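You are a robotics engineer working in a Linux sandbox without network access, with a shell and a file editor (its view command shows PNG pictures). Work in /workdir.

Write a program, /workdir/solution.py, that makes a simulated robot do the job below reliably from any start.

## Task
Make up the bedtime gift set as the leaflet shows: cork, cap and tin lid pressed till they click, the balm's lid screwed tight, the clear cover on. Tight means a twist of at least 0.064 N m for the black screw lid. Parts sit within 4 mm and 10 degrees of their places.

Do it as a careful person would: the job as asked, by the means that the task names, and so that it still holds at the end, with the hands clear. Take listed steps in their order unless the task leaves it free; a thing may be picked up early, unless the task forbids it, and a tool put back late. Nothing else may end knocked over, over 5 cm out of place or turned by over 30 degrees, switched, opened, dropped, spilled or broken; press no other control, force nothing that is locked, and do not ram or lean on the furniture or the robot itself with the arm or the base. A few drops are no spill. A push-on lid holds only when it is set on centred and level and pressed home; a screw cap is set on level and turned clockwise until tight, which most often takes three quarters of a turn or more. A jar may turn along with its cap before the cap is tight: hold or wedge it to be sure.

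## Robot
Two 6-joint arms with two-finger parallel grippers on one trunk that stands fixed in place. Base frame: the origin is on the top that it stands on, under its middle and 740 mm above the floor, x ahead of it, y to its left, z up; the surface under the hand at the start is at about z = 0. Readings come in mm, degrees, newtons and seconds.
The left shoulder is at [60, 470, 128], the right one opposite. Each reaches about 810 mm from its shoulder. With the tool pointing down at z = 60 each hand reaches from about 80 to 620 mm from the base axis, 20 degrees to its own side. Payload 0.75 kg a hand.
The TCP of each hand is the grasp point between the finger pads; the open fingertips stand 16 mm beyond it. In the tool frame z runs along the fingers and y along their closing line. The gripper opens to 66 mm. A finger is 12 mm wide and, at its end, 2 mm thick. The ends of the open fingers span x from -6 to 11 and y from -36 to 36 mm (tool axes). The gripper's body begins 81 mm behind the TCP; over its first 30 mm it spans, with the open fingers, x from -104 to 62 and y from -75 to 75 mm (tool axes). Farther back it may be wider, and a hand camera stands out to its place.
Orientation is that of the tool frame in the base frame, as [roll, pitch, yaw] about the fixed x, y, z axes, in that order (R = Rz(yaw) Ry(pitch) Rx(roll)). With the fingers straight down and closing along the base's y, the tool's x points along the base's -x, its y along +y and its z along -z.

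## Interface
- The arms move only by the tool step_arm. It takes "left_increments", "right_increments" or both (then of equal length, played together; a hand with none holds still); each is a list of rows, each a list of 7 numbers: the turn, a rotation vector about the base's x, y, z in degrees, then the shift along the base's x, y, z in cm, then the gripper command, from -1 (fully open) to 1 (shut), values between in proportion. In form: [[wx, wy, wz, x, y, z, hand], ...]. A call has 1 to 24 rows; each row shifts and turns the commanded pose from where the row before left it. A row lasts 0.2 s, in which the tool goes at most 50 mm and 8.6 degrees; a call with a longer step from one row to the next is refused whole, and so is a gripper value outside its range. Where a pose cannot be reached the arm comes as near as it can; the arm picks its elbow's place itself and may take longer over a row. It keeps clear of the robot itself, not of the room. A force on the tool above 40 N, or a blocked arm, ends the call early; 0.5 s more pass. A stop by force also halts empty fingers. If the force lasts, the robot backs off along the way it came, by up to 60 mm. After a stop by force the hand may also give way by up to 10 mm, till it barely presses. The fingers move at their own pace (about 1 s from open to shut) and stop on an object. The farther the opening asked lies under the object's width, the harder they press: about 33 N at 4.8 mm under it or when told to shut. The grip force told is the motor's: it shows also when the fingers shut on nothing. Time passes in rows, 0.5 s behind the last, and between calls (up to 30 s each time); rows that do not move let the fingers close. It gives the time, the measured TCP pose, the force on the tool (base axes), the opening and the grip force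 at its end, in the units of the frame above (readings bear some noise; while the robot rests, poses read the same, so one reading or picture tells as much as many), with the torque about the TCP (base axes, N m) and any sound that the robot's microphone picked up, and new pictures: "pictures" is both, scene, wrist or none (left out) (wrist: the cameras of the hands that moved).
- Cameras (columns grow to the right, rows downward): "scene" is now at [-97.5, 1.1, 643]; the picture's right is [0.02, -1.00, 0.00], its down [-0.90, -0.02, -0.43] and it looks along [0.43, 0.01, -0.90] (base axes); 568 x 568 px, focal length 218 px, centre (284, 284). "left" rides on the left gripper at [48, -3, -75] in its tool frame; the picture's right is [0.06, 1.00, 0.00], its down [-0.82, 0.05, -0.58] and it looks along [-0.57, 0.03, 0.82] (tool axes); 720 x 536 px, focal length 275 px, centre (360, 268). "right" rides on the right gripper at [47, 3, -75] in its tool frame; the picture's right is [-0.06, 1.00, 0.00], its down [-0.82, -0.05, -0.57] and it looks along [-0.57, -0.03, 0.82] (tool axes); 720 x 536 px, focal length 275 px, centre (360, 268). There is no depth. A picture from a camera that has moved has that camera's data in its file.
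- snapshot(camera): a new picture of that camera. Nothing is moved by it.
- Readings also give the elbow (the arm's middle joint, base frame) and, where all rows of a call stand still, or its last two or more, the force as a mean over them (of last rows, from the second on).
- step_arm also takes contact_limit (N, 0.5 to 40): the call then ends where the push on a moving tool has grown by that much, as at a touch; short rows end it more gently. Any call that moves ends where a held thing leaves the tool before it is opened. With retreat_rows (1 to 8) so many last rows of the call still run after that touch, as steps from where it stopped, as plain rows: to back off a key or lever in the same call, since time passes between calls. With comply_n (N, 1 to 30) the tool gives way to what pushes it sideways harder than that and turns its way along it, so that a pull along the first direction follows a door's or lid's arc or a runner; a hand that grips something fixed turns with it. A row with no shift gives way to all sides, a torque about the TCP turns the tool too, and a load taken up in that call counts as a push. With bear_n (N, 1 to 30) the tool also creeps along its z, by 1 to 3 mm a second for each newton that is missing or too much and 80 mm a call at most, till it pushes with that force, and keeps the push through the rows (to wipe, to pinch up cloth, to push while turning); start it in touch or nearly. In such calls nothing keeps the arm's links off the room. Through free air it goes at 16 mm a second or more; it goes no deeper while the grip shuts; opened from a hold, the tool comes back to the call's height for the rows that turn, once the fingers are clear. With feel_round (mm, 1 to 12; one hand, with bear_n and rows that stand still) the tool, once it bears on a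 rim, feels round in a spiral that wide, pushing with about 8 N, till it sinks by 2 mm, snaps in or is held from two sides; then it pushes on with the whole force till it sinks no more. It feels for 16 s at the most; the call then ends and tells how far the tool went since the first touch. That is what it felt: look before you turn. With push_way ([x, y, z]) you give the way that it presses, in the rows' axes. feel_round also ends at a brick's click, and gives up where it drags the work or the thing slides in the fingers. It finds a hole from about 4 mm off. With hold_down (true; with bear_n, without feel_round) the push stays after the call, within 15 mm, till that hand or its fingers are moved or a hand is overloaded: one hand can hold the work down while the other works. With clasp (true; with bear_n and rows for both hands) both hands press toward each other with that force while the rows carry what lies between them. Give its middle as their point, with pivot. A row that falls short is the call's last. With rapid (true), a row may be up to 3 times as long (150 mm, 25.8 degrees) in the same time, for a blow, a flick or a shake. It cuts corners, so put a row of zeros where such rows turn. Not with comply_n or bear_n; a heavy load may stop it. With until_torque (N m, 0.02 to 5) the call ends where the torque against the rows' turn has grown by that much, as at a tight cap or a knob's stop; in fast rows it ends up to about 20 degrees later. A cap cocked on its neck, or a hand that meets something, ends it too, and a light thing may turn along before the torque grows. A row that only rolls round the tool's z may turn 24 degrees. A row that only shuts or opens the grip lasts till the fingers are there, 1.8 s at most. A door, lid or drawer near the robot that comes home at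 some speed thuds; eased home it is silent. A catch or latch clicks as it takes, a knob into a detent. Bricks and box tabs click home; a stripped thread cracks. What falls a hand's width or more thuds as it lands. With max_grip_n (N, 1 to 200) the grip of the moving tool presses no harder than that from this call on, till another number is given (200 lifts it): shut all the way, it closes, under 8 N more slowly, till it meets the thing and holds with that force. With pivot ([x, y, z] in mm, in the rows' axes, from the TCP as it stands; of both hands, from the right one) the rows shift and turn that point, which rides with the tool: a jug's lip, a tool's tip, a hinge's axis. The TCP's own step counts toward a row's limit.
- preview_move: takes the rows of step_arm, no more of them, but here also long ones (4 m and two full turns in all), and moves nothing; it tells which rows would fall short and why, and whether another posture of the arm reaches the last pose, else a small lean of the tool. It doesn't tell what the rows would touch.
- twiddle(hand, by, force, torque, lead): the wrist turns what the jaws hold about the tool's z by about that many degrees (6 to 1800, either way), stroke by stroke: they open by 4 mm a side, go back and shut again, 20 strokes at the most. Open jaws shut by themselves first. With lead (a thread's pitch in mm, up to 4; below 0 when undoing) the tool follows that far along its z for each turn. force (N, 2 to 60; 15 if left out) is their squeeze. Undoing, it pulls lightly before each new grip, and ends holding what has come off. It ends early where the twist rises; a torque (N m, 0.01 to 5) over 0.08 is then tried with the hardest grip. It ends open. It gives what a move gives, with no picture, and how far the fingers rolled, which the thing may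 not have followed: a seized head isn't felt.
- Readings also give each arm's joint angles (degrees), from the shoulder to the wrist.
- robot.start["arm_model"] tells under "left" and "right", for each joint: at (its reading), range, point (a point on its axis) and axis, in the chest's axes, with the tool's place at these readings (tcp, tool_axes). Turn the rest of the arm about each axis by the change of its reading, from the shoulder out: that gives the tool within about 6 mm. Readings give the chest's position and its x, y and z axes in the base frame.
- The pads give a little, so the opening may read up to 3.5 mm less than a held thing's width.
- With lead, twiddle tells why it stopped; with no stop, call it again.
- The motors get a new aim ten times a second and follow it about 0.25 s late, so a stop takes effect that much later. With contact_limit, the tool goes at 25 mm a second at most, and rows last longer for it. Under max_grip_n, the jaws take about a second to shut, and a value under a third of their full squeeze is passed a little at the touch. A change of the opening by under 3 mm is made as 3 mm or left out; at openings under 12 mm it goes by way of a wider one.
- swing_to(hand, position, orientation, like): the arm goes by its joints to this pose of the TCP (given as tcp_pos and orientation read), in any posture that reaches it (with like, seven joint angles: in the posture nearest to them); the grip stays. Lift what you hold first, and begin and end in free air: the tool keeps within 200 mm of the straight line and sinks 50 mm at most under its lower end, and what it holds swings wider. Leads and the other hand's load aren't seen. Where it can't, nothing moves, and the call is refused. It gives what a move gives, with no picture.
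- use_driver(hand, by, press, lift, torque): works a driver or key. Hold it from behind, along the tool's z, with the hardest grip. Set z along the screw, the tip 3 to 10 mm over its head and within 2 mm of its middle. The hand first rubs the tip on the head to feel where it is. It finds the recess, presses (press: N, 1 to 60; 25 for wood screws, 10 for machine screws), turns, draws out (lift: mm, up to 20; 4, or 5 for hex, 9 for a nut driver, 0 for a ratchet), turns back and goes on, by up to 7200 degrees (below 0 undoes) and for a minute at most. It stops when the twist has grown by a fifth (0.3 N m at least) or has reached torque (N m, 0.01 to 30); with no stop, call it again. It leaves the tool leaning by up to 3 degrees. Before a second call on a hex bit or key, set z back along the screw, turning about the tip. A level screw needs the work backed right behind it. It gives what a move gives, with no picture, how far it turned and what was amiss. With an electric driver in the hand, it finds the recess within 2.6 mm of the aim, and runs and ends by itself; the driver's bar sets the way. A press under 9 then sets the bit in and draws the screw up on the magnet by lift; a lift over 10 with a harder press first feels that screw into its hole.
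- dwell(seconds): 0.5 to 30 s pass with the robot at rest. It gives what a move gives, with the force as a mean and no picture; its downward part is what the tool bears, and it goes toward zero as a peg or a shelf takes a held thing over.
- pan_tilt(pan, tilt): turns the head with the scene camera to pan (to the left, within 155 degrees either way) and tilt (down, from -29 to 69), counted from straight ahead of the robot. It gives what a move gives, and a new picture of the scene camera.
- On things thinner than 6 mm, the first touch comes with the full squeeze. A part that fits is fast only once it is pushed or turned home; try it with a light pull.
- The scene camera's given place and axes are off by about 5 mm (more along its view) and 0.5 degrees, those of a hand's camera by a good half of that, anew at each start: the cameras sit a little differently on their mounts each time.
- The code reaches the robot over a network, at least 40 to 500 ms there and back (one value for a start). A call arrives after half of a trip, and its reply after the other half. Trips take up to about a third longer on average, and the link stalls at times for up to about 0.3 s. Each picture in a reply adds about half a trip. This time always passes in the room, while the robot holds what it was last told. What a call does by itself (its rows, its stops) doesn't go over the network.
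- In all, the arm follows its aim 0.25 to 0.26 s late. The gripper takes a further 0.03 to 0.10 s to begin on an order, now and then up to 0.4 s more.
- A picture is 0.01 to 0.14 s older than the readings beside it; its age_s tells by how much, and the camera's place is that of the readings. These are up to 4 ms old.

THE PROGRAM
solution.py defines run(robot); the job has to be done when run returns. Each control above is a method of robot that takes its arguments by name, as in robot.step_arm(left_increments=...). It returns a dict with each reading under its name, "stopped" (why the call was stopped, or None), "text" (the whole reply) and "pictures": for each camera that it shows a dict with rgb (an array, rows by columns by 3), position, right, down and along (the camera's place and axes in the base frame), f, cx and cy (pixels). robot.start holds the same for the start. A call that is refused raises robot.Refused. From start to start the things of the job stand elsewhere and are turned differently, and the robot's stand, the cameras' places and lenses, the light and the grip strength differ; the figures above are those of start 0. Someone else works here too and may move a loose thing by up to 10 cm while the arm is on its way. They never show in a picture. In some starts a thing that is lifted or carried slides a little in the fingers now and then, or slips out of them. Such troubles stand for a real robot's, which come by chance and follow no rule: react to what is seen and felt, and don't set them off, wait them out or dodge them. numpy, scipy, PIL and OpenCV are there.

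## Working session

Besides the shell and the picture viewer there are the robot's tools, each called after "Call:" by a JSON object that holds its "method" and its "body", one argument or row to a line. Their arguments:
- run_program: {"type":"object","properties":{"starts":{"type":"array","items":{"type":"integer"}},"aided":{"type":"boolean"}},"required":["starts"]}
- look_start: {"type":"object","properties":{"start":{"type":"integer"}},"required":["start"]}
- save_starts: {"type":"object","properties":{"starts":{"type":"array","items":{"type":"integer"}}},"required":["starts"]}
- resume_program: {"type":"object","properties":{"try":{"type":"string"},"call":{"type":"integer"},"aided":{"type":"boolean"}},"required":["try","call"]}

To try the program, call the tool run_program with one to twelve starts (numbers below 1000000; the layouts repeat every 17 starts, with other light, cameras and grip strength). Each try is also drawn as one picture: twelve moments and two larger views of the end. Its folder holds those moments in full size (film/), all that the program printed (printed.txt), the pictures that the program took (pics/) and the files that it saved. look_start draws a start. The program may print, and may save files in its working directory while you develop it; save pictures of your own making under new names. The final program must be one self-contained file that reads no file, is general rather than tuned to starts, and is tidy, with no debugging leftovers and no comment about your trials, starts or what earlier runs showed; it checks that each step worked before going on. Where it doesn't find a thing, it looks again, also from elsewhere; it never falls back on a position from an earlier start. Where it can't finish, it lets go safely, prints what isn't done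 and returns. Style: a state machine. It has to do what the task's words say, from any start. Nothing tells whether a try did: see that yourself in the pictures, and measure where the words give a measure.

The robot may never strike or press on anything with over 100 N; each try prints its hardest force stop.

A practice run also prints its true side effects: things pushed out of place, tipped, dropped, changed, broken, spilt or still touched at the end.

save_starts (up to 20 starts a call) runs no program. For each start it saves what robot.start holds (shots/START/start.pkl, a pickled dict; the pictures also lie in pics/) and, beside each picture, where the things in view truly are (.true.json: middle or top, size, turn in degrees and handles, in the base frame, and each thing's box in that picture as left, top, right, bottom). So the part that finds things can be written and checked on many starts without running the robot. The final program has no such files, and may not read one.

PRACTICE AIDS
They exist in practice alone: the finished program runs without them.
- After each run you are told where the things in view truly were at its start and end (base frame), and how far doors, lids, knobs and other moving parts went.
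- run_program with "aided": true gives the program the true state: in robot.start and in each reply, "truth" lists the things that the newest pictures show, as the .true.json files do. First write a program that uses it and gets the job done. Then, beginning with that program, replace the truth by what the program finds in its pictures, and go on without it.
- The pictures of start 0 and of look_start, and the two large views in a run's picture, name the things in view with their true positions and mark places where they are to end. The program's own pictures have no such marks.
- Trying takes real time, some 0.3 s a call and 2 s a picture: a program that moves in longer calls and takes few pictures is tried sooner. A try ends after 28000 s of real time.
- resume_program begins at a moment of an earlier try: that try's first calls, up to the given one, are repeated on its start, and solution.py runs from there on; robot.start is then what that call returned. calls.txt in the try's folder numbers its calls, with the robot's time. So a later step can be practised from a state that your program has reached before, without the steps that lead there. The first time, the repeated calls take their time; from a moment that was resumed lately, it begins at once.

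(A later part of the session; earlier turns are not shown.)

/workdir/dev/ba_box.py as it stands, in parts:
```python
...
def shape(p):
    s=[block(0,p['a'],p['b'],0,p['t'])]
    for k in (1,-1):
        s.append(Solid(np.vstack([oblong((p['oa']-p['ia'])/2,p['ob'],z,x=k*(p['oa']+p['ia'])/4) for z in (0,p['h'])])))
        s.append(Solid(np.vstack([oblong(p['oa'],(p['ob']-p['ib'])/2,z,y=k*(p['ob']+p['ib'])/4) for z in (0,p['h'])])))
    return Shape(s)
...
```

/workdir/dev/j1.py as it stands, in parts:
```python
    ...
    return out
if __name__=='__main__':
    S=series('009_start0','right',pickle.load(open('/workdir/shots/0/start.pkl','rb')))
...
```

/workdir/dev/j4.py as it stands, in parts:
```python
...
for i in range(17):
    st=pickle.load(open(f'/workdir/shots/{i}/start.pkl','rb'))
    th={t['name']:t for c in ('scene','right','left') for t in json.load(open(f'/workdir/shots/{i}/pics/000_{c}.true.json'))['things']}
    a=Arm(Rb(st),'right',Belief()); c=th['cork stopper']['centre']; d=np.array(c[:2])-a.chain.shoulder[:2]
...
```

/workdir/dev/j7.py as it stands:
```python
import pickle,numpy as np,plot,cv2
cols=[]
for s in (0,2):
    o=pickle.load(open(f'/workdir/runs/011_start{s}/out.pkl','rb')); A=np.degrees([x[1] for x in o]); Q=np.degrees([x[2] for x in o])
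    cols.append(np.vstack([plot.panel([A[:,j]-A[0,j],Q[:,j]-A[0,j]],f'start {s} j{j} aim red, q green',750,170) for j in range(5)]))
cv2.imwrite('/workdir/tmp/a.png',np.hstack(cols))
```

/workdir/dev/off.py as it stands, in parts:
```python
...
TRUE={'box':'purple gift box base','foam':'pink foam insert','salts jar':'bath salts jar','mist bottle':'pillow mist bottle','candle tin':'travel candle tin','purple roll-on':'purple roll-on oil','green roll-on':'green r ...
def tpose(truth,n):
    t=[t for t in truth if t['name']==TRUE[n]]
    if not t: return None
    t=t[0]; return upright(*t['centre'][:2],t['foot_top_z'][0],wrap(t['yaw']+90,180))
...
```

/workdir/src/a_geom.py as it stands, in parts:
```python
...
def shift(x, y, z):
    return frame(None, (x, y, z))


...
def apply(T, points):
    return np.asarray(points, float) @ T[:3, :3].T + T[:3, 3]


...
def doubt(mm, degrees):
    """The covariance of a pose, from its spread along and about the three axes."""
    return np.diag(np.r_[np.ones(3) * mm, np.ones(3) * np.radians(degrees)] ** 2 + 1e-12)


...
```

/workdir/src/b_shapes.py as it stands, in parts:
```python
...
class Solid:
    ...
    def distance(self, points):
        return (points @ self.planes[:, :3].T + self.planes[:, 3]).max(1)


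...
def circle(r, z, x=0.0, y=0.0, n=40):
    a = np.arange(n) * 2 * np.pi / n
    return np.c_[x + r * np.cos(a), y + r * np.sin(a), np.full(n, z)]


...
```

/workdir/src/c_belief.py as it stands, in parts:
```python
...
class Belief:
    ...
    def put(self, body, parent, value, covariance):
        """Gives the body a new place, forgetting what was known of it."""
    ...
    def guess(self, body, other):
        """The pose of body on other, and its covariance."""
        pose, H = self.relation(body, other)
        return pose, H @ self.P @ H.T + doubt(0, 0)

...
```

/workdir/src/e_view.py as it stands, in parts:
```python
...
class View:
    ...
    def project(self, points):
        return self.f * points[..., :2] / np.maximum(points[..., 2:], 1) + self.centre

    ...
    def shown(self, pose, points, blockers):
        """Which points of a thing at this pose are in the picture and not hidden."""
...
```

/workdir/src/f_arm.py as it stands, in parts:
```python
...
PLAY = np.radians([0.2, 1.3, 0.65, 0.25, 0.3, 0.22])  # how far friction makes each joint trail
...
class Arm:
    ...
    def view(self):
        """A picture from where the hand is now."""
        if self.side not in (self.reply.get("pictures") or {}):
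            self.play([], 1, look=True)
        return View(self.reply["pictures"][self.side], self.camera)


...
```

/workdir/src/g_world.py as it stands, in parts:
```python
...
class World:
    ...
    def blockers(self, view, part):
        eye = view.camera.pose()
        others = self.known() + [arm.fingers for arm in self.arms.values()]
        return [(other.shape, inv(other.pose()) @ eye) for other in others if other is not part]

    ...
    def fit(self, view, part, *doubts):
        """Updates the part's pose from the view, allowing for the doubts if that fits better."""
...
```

Call:
{"method": "run_program", "body": {
  "starts": [0],
  "aided": true
}}

```text
start 0: the program ran to its end; ended at 126 s after 87 calls; force stops 0; side effects: none; picture: runs/012_start0/film.png
truly, at the start (base frame, mm): purple gift box base middle [304.0, -73.0, 17.0], turned -82.0 degrees; pink foam insert middle [242.0, 387.0, 22.0], turned -108.0 degrees; bath salts jar middle [410.0, -458.0, 44.0], turned -99.0 degrees; pillow mist bottle middle [424.0, -374.0, 57.0], turned -99.0 degrees; travel candle tin middle [432.0, -294.0, 36.0], turned -99.0 degrees; purple roll-on oil middle [276.0, -441.0, 47.0], turned -99.0 degrees; green roll-on oil middle [369.0, -274.0, 47.0], turned -99.0 degrees; square balm jar middle [350.0, -402.0, 35.0], turned -91.0 degrees; teal tea caddy middle [359.0, -336.0, 42.0], turned -105.0 degrees; clear gift cover middle [401.0, 334.0, 73.0], turned -108.0 degrees; cork stopper middle [212.0, -425.0, 22.0], turned 81.0 degrees; white spray cap middle [231.0, -312.0, 25.0], turned 81.0 degrees; copper tin lid middle [304.0, -268.0, 18.0], turned 81.0 degrees; black screw lid middle [283.0, -366.0, 19.0], turned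 81.0 degrees; gift goods board middle [325.0, -358.0, 6.0], turned -99.0 degrees; gift set leaflet middle [604.0, -33.0, 133.0], turned -90.0 degrees
truly, at the end (base frame, mm): purple gift box base middle [304.0, -73.0, 17.0], turned -82.0 degrees; pink foam insert middle [242.0, 387.0, 22.0], turned -108.0 degrees; bath salts jar middle [410.0, -458.0, 44.0], turned -99.0 degrees; pillow mist bottle middle [424.0, -374.0, 57.0], turned -99.0 degrees; travel candle tin middle [432.0, -294.0, 36.0], turned -99.0 degrees; purple roll-on oil middle [276.0, -441.0, 47.0], turned -99.0 degrees; green roll-on oil middle [369.0, -274.0, 47.0], turned -99.0 degrees; square balm jar middle [350.0, -402.0, 35.0], turned -91.0 degrees; teal tea caddy middle [359.0, -336.0, 42.0], turned -105.0 degrees; clear gift cover middle [401.0, 334.0, 73.0], turned -108.0 degrees; cork stopper middle [212.0, -425.0, 22.0], turned 81.0 degrees; white spray cap middle [231.0, -312.0, 25.0], turned 81.0 degrees; copper tin lid middle [304.0, -268.0, 18.0], turned 81.0 degrees; black screw lid middle [283.0, -366.0, 19.0], turned 81.0 degrees; gift packaging board middle [325.0, 360.0, 6.0], turned -108.0 degrees; gift set leaflet middle [604.0, -33.0, 133.0], turned -90.0 degrees
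```

```bash
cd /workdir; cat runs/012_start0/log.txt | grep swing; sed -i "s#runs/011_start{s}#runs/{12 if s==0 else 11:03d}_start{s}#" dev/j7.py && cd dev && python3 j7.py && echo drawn
```

```text
  2     4 swing ok left park
  3     5 swing ok right start
 86   125 swing ok low null
 87   126 swing ok low up
drawn
```

View /workdir/tmp/a.png

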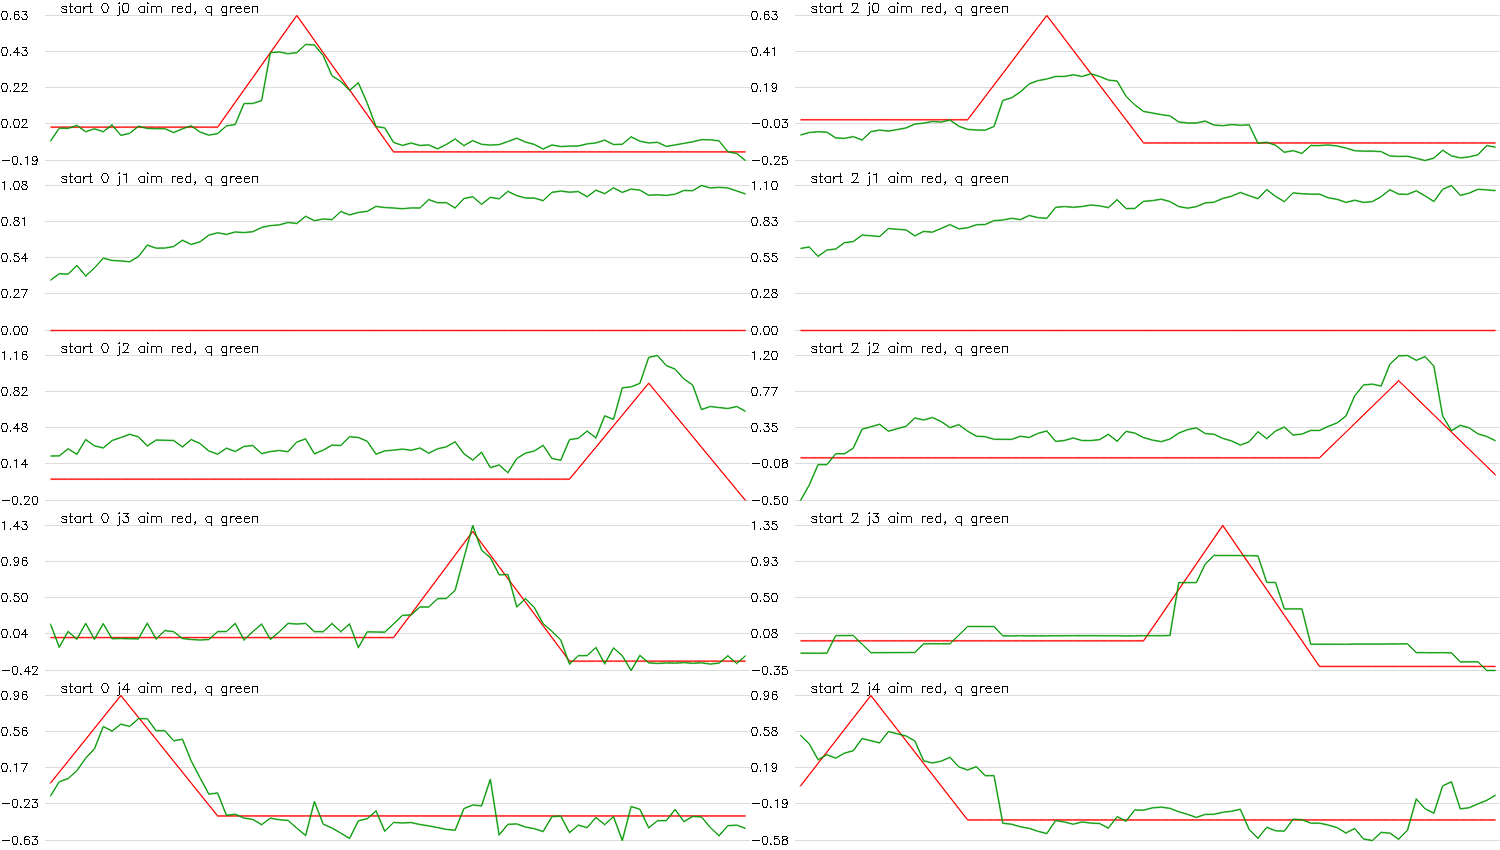

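```bash
cd /workdir
cat > dev/c1.py <<'E'
from off import *
TRUE.update({'goods board':'gift goods board','packaging board':'gift packaging board','leaflet':'gift set leaflet'})
trace_fit=lambda *a:None
import off; off.trace_fit=trace_fit
class Rb:
    def __init__(s,st): s.start=st
def truth(i):
    return [t for c in ('scene','right','left') for t in json.load(open(f'/workdir/shots/{i}/pics/000_{c}.true.json'))['things']]
def seeded(i):
    st=pickle.load(open(f'/workdir/shots/{i}/start.pkl','rb')); w=World(Rb(st)); th=truth(i)
    for n,p in w.parts.items():
        T=tpose(th,n)
        if T is not None: w.belief.put(p,None,T@shift(-96.5*(n=='leaflet'),0,0),doubt((.6,.6,.2),(.05,.05,.5)))
    return w
def inside(shape,n=200):
    d=np.random.default_rng(0); lo,hi=np.vstack([s.corners for s in shape.solids]).min(0),np.vstack([s.corners for s in shape.solids]).max(0)
    P=d.uniform(lo,hi,(20000,3)); return P[np.min([s.distance(P) for s in shape.solids],0)<0][:n]
if __name__=='__main__':
    D={}
    for i in range(17):
        w=seeded(i)
        for side,a in w.arms.items():
            v=a.view(); w.fit(v,a.fingers); w.fit(v,w.parts['box']); hsv=cv2.cvtColor(v.image/255,cv2.COLOR_RGB2HSV)
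            for n,p in w.parts.items():
                if p.value is None: continue
                if w.fit(v,p) or n in('leaflet',):
                    pose=w.belief.guess(p,v.camera)[0]; P=inside(p.shape); P=P[v.shown(pose,P,w.blockers(v,p))]
                    if len(P)>60:
                        u=np.int32(v.project(apply(pose,P))+.5); D.setdefault(n,[]).append(hsv[u[:,1],u[:,0]])
    pickle.dump(D,open('/workdir/tmp/hsv.pkl','wb'))
    tiles=[]
    for n,L in D.items():
        A=np.vstack(L); im=np.full((300,300,3),255,np.uint8)
        for h,s,v in A[::max(1,len(A)//1500)]:
            c=cv2.cvtColor(np.float32([[[h,s,v]]]),cv2.COLOR_HSV2BGR)[0,0]*255
            cv2.circle(im,(int(150+150*s*np.cos(np.radians(h))),int(150-150*s*np.sin(np.radians(h)))),2,tuple(map(float,c)),-1)
        for r in (30,60,90,120): cv2.circle(im,(150,150),r,(200,200,200))
        cv2.putText(im,f'{n} {len(L)} v{np.percentile(A[:,2],[10,50,90])}',(2,12),0,.4,(0,0,0)); tiles.append(im)
    while len(tiles)%6: tiles.append(tiles[0]*0)
    cv2.imwrite('/workdir/tmp/a.png',np.vstack([np.hstack(tiles[k:k+6]) for k in range(0,len(tiles),6)])); print('drawn')
E
cd dev && time python3 c1.py
```

```text
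drawn
real	0m18.522s
user	0m35.217s
sys	0m0.743s
```

```bash
cd /workdir && wc -l src/*.py dev/*.py && cat build.sh
```

```text
   102 src/a_geom.py
   111 src/b_shapes.py
   166 src/c_belief.py
   105 src/d_parts.py
   160 src/e_view.py
   141 src/f_arm.py
    91 src/g_world.py
   145 src/h_plan.py
    30 dev/an1.py
     9 dev/an10.py
     8 dev/an11.py
    13 dev/an12.py
     7 dev/an13.py
    11 dev/an2.py
    10 dev/an3.py
    28 dev/an4.py
    10 dev/an5.py
     7 dev/an6.py
    14 dev/an7.py
    15 dev/an8.py
     5 dev/an9.py
   105 dev/ba.py
    33 dev/ba_box.py
    16 dev/ba_cover.py
    44 dev/ba_cover2.py
    25 dev/ba_fing.py
    47 dev/ba_fing2.py
    25 dev/ba_foam.py
    60 dev/ba_goods.py
    40 dev/c1.py
   160 dev/exp1.py
    35 dev/exp2.py
    28 dev/exp3.py
    34 dev/fake.py
    28 dev/j1.py
     7 dev/j2.py
    13 dev/j3.py
    12 dev/j4.py
    13 dev/j5.py
     8 dev/j6.py
     6 dev/j7.py
    24 dev/kin.py
   145 dev/l2.py
    31 dev/lib0.py
    31 dev/lib1.py
    73 dev/lib2.py
    16 dev/mont.py
    16 dev/off.py
    13 dev/plot.py
    17 dev/rect.py
    34 dev/t1.py
    26 dev/t2.py
    12 dev/t3.py
    11 dev/t4.py
    21 dev/t5.py
    20 dev/tab.py
    98 dev/trace.py
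  2515 total
#!/bin/sh
# usage: build.sh [extra files]; concatenates src/*.py (and the extras) into solution.py
cd /workdir; cat src/*.py "$@" > solution.py
```

```bash
cd /workdir && cat src/a_geom.py src/b_shapes.py src/c_belief.py src/d_parts.py
```

```text
from functools import lru_cache

import cv2
import numpy as np
from scipy.spatial import ConvexHull
from scipy.spatial.transform import Rotation


# ---------------------------------------------------------------- geometry

def rot(w):
    """Rotation matrix of a rotation vector (radians)."""
    return cv2.Rodrigues(np.asarray(w, float))[0]


def rotvec(R):
    return Rotation.from_matrix(R).as_rotvec()


def skew(v):
    return np.array([[0, -v[2], v[1]], [v[2], 0, -v[0]], [-v[1], v[0], 0]])


def frame(R=None, p=(0, 0, 0)):
    T = np.eye(4)
    if R is not None:
        T[:3, :3] = R
    T[:3, 3] = p
    return T


def inv(T):
    return frame(T[:3, :3].T, -T[:3, :3].T @ T[:3, 3])


def shift(x, y, z):
    return frame(None, (x, y, z))


def turn(axis, degrees):
    return frame(rot(np.eye(3)["xyz".index(axis)] * np.radians(degrees)))


def apply(T, points):
    return np.asarray(points, float) @ T[:3, :3].T + T[:3, 3]


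def nudge(T, d):
    """T shifted by d[:3] and turned by d[3:] about its own origin, in the outer axes."""
    return frame(rot(d[3:]) @ T[:3, :3], T[:3, 3] + d[:3])


def gap(A, B):
    """The nudge that takes B to A."""
    return np.r_[A[:3, 3] - B[:3, 3], rotvec(A[:3, :3] @ B[:3, :3].T)]


def moved(T, d):
    """T shifted by d[:3] and turned by d[3:], in its own axes."""
    return T @ frame(rot(d[3:]), d[:3])


def motion(A, B):
    """The move that takes B to A."""
    return gap(inv(B) @ A, np.eye(4))


def adjoint(T):
    """Takes a small move in the axes of T to the same move in the outer axes."""
    A = np.zeros((6, 6))
    A[:3, :3] = A[3:, 3:] = T[:3, :3]
    A[:3, 3:] = skew(T[:3, 3]) @ T[:3, :3]
    return A


def doubt(mm, degrees):
    """The covariance of a pose, from its spread along and about the three axes."""
    return np.diag(np.r_[np.ones(3) * mm, np.ones(3) * np.radians(degrees)] ** 2 + 1e-12)


def yaw_of(T):
    return np.degrees(np.arctan2(T[1, 0], T[0, 0]))


def tilt_of(T):
    return np.degrees(np.arccos(np.clip(T[2, 2], -1, 1)))


def upright(x, y, z, yaw=0.0):
    return shift(x, y, z) @ turn("z", yaw)


def wrap(degrees, period=360.0):
    return (degrees + period / 2) % period - period / 2


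def norm(v):
    return float(np.linalg.norm(v))


DOWN = frame(np.diag([-1.0, 1.0, -1.0]))


# ---------------------------------------------------------------- shapes

class Solid:
    """A convex body of one colour."""

    def __init__(self, corners, colour=None):
        self.corners = np.asarray(corners, float)
        self.colour = colour
        hull = ConvexHull(self.corners)
        self.faces = hull.equations
        self.planes = np.unique(np.round(self.faces, 4), axis=0)
        edges = [(*np.delete(face, k), i, j)
                 for i, face in enumerate(hull.simplices) for k, j in enumerate(hull.neighbors[i])
                 if i < j and self.faces[i, :3] @ self.faces[j, :3] < 0.99999]
        self.edges = np.array(edges)
        self.middle = (self.corners.min(0) + self.corners.max(0)) / 2
        self.radius = np.linalg.norm(self.corners - self.middle, axis=1).max()

    def outline(self, eye):
        """The segments of its silhouette as seen from eye."""
        front = self.faces[:, :3] @ eye + self.faces[:, 3] > 0
        rim = self.edges[front[self.edges[:, 2]] != front[self.edges[:, 3]]]
        return self.corners[rim[:, :2]]

    def crosses(self, eye, points, grow, beyond=1.0):
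        """Which rays from eye to the points (prolonged by the factor beyond) meet it."""
        rays = points - eye
        to_middle = self.middle - eye
        miss = np.linalg.norm(np.cross(rays, to_middle), axis=1) / np.linalg.norm(rays, axis=1)
        near = miss < self.radius + abs(grow)
        start = self.planes[:, :3] @ eye + self.planes[:, 3] - grow
        slope = rays[near] @ self.planes[:, :3].T
        at = -start / np.where(np.abs(slope) < 1e-9, 1e-9, slope)
        enter = np.where(slope < 0, at, 0).max(1, initial=0)
        leave = np.where(slope >= 0, at, beyond).min(1, initial=beyond)
        near[near] = enter < leave
        return near

    def distance(self, points):
        return (points @ self.planes[:, :3].T + self.planes[:, 3]).max(1)


class Shape:
    """Convex solids, whose outlines show in a picture, and marks: other lines that show."""

    def __init__(self, solids, marks=(), outlined=True, period=0, bulk=None):
        self.solids = solids
        self.bulk = bulk or solids  # what the hands have to keep clear of
        self.marks = np.vstack(marks) if marks else np.zeros((0, 2, 3))
        self.outlined = outlined
        self.period = period  # the least turn that leaves it the same; 0 for a round thing
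        self.corners = np.vstack([s.corners for s in self.bulk])
        self.height = self.corners[:, 2].max()
        self.radius = np.linalg.norm(self.corners[:, :2], axis=1).max()

    def hides(self, eye, points, grow):
        return np.any([s.crosses(eye, points, grow) for s in self.solids], axis=0)

    def edges(self, eye, step):
        """Points, step radians apart, on the lines seen from eye, and the lines' ways there."""
        points, ways = spread(self.marks, eye, step)
        found = [(points, ways, ~self.hides(eye, points, -0.2))]
        for solid in self.solids if self.outlined else ():
            points, ways = spread(solid.outline(eye), eye, step)
            seen = np.ones(len(points), bool)
            for other in self.solids:
                if other is not solid:
                    same = other.colour == solid.colour
                    seen &= ~other.crosses(eye, points, 0.2, 9.0 if same else 1.0)
            found.append((points, ways, seen))
        return np.vstack([p[s] for p, _, s in found]), np.vstack([w[s] for _, w, s in found])


def spread(segments, eye, step):
    spans = segments[:, 1] - segments[:, 0]
    rays = segments.mean(1) - eye
    angles = np.linalg.norm(np.cross(spans, rays), axis=1) / (rays ** 2).sum(1) + 1e-12
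    ends = np.cumsum(angles)
    at = np.arange(step / 2, angles.sum(), step)
    i = np.minimum(np.searchsorted(ends, at), len(ends) - 1)
    points = segments[i, 1] - spans[i] * ((ends[i] - at) / angles[i])[:, None]
    return points, spans[i] / np.linalg.norm(spans[i], axis=1)[:, None]


def circle(r, z, x=0.0, y=0.0, n=40):
    a = np.arange(n) * 2 * np.pi / n
    return np.c_[x + r * np.cos(a), y + r * np.sin(a), np.full(n, z)]


def oblong(a, b, z, x=0.0, y=0.0, r=0.0):
    """The corners of a rectangle of a by b, rounded by r."""
    return np.array([(x + sx * (a / 2 - r) + r * np.cos(t), y + sy * (b / 2 - r) + r * np.sin(t), z)
                     for k, (sx, sy) in enumerate([(1, 1), (-1, 1), (-1, -1), (1, -1)])
                     for t in (k + np.linspace(0, 1, 4 if r else 1)) * np.pi / 2])


def loop(points):
    return np.stack([points, np.roll(points, -1, axis=0)], axis=1)


def lathe(colour, *profile):
    return Solid(np.vstack([circle(r, z) for r, z in profile]), colour)


def block(colour, a, b, low, high, r=0.0):
    rings = [oblong(a - 2 * inset, b - 2 * inset, z, r=max(r - inset, 0))
             for inset, rise in ([(r, 0), (0.3 * r, 0.3 * r), (0, r)] if r else [(0, 0)])
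             for z in (low + rise, high - rise)]
    return Solid(np.vstack(rings), colour)



# ---------------------------------------------------------------- what is known of all poses

JOINTS = [0, 1, 3, 4, 5, 6]


class Chain:
    """The kinematics of one arm."""

    def __init__(self, start, side):
        model = start["arm_model"][side]
        chest = frame(np.array(start["chest axes"]).T, start["chest position"])
        axes = np.array(model["axis"])[JOINTS] @ chest[:3, :3].T
        self.axes = axes / np.linalg.norm(axes, axis=1)[:, None]
        self.points = apply(chest, np.array(model["point"])[JOINTS])
        self.at = np.radians(model["at"])[JOINTS]
        self.limits = np.radians(model["range"])[JOINTS]
        self.tool = chest @ frame(rot(rotvec(np.array(model["tool_axes"]).T)), model["tcp"])
        self.shoulder, elbow, wrist = self.points[[1, 2, 4]]
        self.wrist = apply(inv(self.tool), wrist)
        self.span = norm(elbow - self.shoulder) + norm(wrist - elbow)

    def forward(self, q):
        """The tool's pose, and its gap per radian of each joint."""
        T, axes, points = np.eye(4), [], []
        for axis, point, angle in zip(self.axes, self.points, q - self.at):
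            axes.append(T[:3, :3] @ axis)
            points.append(apply(T, point))
            R = rot(axis * angle)
            T = T @ frame(R, point - R @ point)
        T = T @ self.tool
        axes = np.array(axes)
        return T, np.vstack([np.cross(axes, T[:3, 3] - np.array(points)).T, axes.T])

    def inverse(self, goal, q):
        """The joint angles near q that reach the goal, or None."""
        for _ in range(30):
            T, J = self.forward(q)
            step = np.linalg.lstsq(J, gap(goal, T), rcond=1e-7)[0]
            size = np.abs(step).max()
            q = q + step * min(1.0, 0.4 / max(size, 1e-9))
            if size < 2e-4:
                return q
        return None

    def stretch(self, goal):
        """How far the arm has to be stretched for the goal; 1 is straight."""
        return norm(apply(goal, self.wrist) - self.shoulder) / self.span


class Body:
    """Something whose pose on its parent (or in the base frame) is to be estimated."""

    def __init__(self, parent=None, value=None):
        self.parent, self.value = parent, value
        self.slot = None

    def pose(self):
        return self.parent.pose() @ self.value if self.parent else self.value

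    def twists(self):
        return adjoint(self.pose())

    def corrected(self, value, error):
        return moved(value, error)


class Joints(Body):
    """An arm's end. Its value is the joints' error: six fixed parts and six that grow with load."""

    def __init__(self, chain):
        super().__init__()
        self.chain = chain
        self.read(chain.at)

    def read(self, q):
        self.q, self.levers, self.memory = q, self.levers_at(q), (None, None)

    def levers_at(self, q):
        T, J = self.chain.forward(q)
        return (J[2] + np.cross(J[3:].T, -100 * T[:3, 2])[:, 2]) / 1000

    def error_at(self, q):
        return self.value[:6] + self.value[6:] * self.levers_at(q)

    def forward(self):
        angles = self.q + self.value[:6] + self.value[6:] * self.levers
        if not np.array_equal(angles, self.memory[0]):
            self.memory = angles, self.chain.forward(angles)
        return self.memory[1]

    def pose(self):
        return self.forward()[0]

    def twists(self):
        T, J = self.forward()
        return adjoint(frame(None, T[:3, 3])) @ np.hstack([J, J * self.levers])

    def corrected(self, value, error):
        return value + error


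class Belief:
    """An iterated Kalman filter over a tree of bodies."""

    def __init__(self):
        self.bodies = []
        self.P = np.zeros((0, 0))

    def put(self, body, parent, value, covariance):
        """Gives the body a new place, forgetting what was known of it."""
        if body.slot is None:
            body.slot = slice(len(self.P), len(self.P) + len(covariance))
            self.bodies.append(body)
            self.P = np.pad(self.P, (0, len(covariance)))
        body.parent, body.value = parent, value
        self.P[body.slot, :] = self.P[:, body.slot] = 0
        self.P[body.slot, body.slot] = covariance
        return body

    def loosen(self, body, covariance):
        self.P[body.slot, body.slot] += covariance

    def fade(self, body, kept, covariance):
        """Lets a body that strays about its parent with that covariance stray anew."""
        body.value = moved(np.eye(4), kept * motion(body.value, np.eye(4)))
        self.P[body.slot, :] *= kept
        self.P[:, body.slot] *= kept
        self.loosen(body, (1 - kept ** 2) * covariance)

    def relation(self, body, other):
        """The pose of body on other, and its move per error of the state."""
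        H = np.zeros((6, len(self.P)))
        for link, sign in ((body, 1), (other, -1)):
            while link:
                H[:, link.slot] += sign * link.twists()
                link = link.parent
        pose = body.pose()
        return inv(other.pose()) @ pose if other else pose, adjoint(inv(pose)) @ H

    def guess(self, body, other):
        """The pose of body on other, and its covariance."""
        pose, H = self.relation(body, other)
        return pose, H @ self.P @ H.T + doubt(0, 0)

    def hand_over(self, body, parent):
        """From now on the body rides on another parent."""
        value, H = self.relation(body, parent)
        F = np.eye(len(self.P))
        F[body.slot] = H
        self.P = F @ self.P @ F.T
        body.parent, body.value = parent, value

    def observe(self, body, other, pose, information, pull=np.zeros(6)):
        """Takes in a measurement whose cost at moved(pose, d) is d'information d/2 - pull'd."""
        before = [b.value for b in self.bodies]
        error = np.zeros(len(self.P))
        for _ in range(3):
            now, H = self.relation(body, other)
            gain = self.P @ H.T @ np.linalg.inv(np.eye(6) + information @ H @ self.P @ H.T)
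            error = gain @ (pull + information @ (H @ error - motion(now, pose)))
            for b, value in zip(self.bodies, before):
                b.value = b.corrected(value, error[b.slot])
        self.P -= gain @ information @ H @ self.P
        self.P = (self.P + self.P.T) / 2


# ---------------------------------------------------------------- the parts of the set

def slab(colour, a, b, low, high, x=0.0, y=0.0):
    return Solid(np.vstack([oblong(a, b, z, x, y) for z in (low, high)]), colour)


def posts(a, b, low, high):
    return np.stack([oblong(a, b, low), oblong(a, b, high)], axis=1)


def roll_on(colour):
    return Shape([lathe(colour, (10, 0), (11, 1), (11, 46), (10.4, 69.4), (9.8, 70))])


def board(a, b):
    return Shape([slab("felt", a, b, 0, BOARD_TOP)], [loop(oblong(a - 16, b - 16, BOARD_TOP))],
                 outlined=False, period=180)


def clear_cover():
    """The glass shows by its edges alone; the ribbon and the bow are solid."""
    t = np.arange(16) * np.pi / 8
    out = (1 + np.cos(t)) / 2
    solids = [block("gold", 20, 18, 100.5, 121.3, 4.2), slab("gold", 16.2, 211, 101.4, 101.9)]
    for s in (1, -1):
        solids.append(slab("gold", 16.2, 0.5, 0, 101.9, y=s * 105.4))
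        solids.append(Solid(np.vstack([
            np.c_[k * (6.8 + 5.6 * out), s * (6 + 38.2 * out), 112.3 + 7.5 * np.sin(t)]
            for k in (1, -1)]), "gold"))
    return Shape(solids, [loop(oblong(140, 209.6, 101.5)), posts(140, 209.6, 0, 101.5)],
                 period=180, bulk=solids + [slab(None, 144, 214, 0, 101.5)])


FLOOR, BOX_TOP, FOAM_TOP, BOARD_TOP = 6.0, 34.0, 20.0, 12.0

# Where the leaflet has each thing, on the foam: x to the back, y to the left.
HOLES = {"salts jar": (31, 66), "mist bottle": (34, 2), "candle tin": (30, -63),
         "purple roll-on": (-37, 76), "green roll-on": (-37, 33),
         "balm jar": (-35, -19), "tea caddy": (-35, -73)}

SHAPES = {
    "box": Shape(
        [slab("purple", 148, 218, 0, FLOOR)]
        + [slab("purple", 3.1, 206.4, 0, BOX_TOP, x=s * 66.65) for s in (1, -1)]
        + [slab("purple", 136.4, 3.1, 0, BOX_TOP, y=s * 101.65) for s in (1, -1)],
        [loop(oblong(148, 218, z)) for z in (0, FLOOR)]
        + [loop(oblong(a, a + 70, z)) for a in (136.4, 130.2) for z in (FLOOR, BOX_TOP)]
        + [posts(136.4, 206.4, FLOOR, BOX_TOP)], outlined=False, period=180),
    "foam": Shape(
        [slab("pink", 128, 198, 0, FOAM_TOP)],
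        [loop(oblong(128, 198, z)) for z in (0, FOAM_TOP)]
        + [loop(circle(r, FOAM_TOP, *HOLES[name])) for name, r in (
            ("salts jar", 21.6), ("mist bottle", 16.6), ("candle tin", 25.6),
            ("purple roll-on", 11.7), ("green roll-on", 11.7))]
        + [loop(oblong(37.5, 37.5, FOAM_TOP, *HOLES["balm jar"])),
           loop(oblong(41.5, 29.5, FOAM_TOP, *HOLES["tea caddy"]))], outlined=False, period=360),
    "cover": clear_cover(),
    "goods board": board(280, 250),
    "packaging board": board(335, 250),
    "leaflet": Shape(
        [Solid(np.vstack([oblong(1, 420, z, x) for x, z in ((0, 0), (3, 0), (153, 264))]), "paper")],
        period=360, bulk=[slab(None, 17, 420, 0, 29.5 * k + 25, x=17 * k + 8) for k in range(9)]),
    "salts jar": Shape([lathe("pale", (18.6, 0), (21, 2.4), (21, 51.3), (18.1, 57)),
                        lathe("pale", (18.1, 57), (18.1, 64))], [loop(circle(14.25, 64))]),
    "mist bottle": Shape([lathe("blue", (13.5, 0), (16, 2.5), (16, 66), (11.5, 72.4)),
                          lathe("gold", (9.1, 72.4), (9.1, 82.3)),
                          lathe("white", (6, 82.3), (6, 90))]),
    "candle tin": Shape([lathe("copper", (23.3, 0), (25, 1.7), (25, 41.3)),
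                         lathe("copper", (23.1, 41.3), (23.1, 48))], [loop(circle(22.2, 48))]),
    "purple roll-on": roll_on("purple"),
    "green roll-on": roll_on("green"),
    "balm jar": Shape([block("yellow", 36, 36, 0, 37.2, 3.4),
                       lathe("yellow", (13.7, 37.2), (13.7, 44.5))],
                      [loop(circle(11.4, 44.5))], period=90),
    "tea caddy": Shape([block("teal", 40, 28, 0, 53, 2.3), block("silver", 40, 28, 51, 60, 2.3)],
                       period=180),
    "cork": Shape([lathe("cork", (13.5, 0), (13.7, 7.8)),
                   lathe("cork", (18.1, 7.8), (18.1, 19.7), (17.3, 20.5))]),
    "spray cap": Shape([lathe("white", (12.5, 0), (12.5, 24), (11.5, 25))]),
    "tin lid": Shape([lathe("copper", (26, 0), (26, 11), (25, 12))]),
    "screw lid": Shape([lathe("black", (17, 0), (17, 12.5), (16.5, 13))]),
}


@lru_cache(maxsize=None)
def fingers(opening):
    """The fingers, in the tool frame, with the edges of them that the hand's camera sees."""
    blade = [(7.9, 0, 17.06), (-1.1, 0, 17.06), (7.9, 2.3, 17.06), (-1.1, 2.3, 17.06),
             (9.2, 0.4, 13), (9.2, 3.95, 13), (-2.9, 0.4, 13), (-2.9, 3.95, 13),
             (16.9, 4.1, -25), (16.9, 20.3, -25), (-16.6, 20.3, -25),
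             (-23.8, 6.1, -45), (-23.8, 29, -45), (20, 6.1, -45), (20, 29, -45)]
    root = [(x, y, z) for x in (-30, 23) for y in (5, 60) for z in (-40, -81)]
    lines = [[(6.5, -0.07, 17.06), (0.3, -0.07, 17.06)],
             [(9.2, 3.95, 13), (16.9, 20.31, -25)], [(-2.89, 0.39, 13), (-23.77, 6.11, -45)]]
    sides = [lambda p, s=s: (np.array(p) + (0, opening / 2, 0)) * (1, s, 1) for s in (1, -1)]
    return Shape([Solid(side(p), "black") for side in sides for p in (blade, root)],
                 [side(lines) for side in sides], outlined=False, period=360)


class Part(Body):
    def __init__(self, name, shape):
        super().__init__()
        self.name, self.shape = name, shape
```

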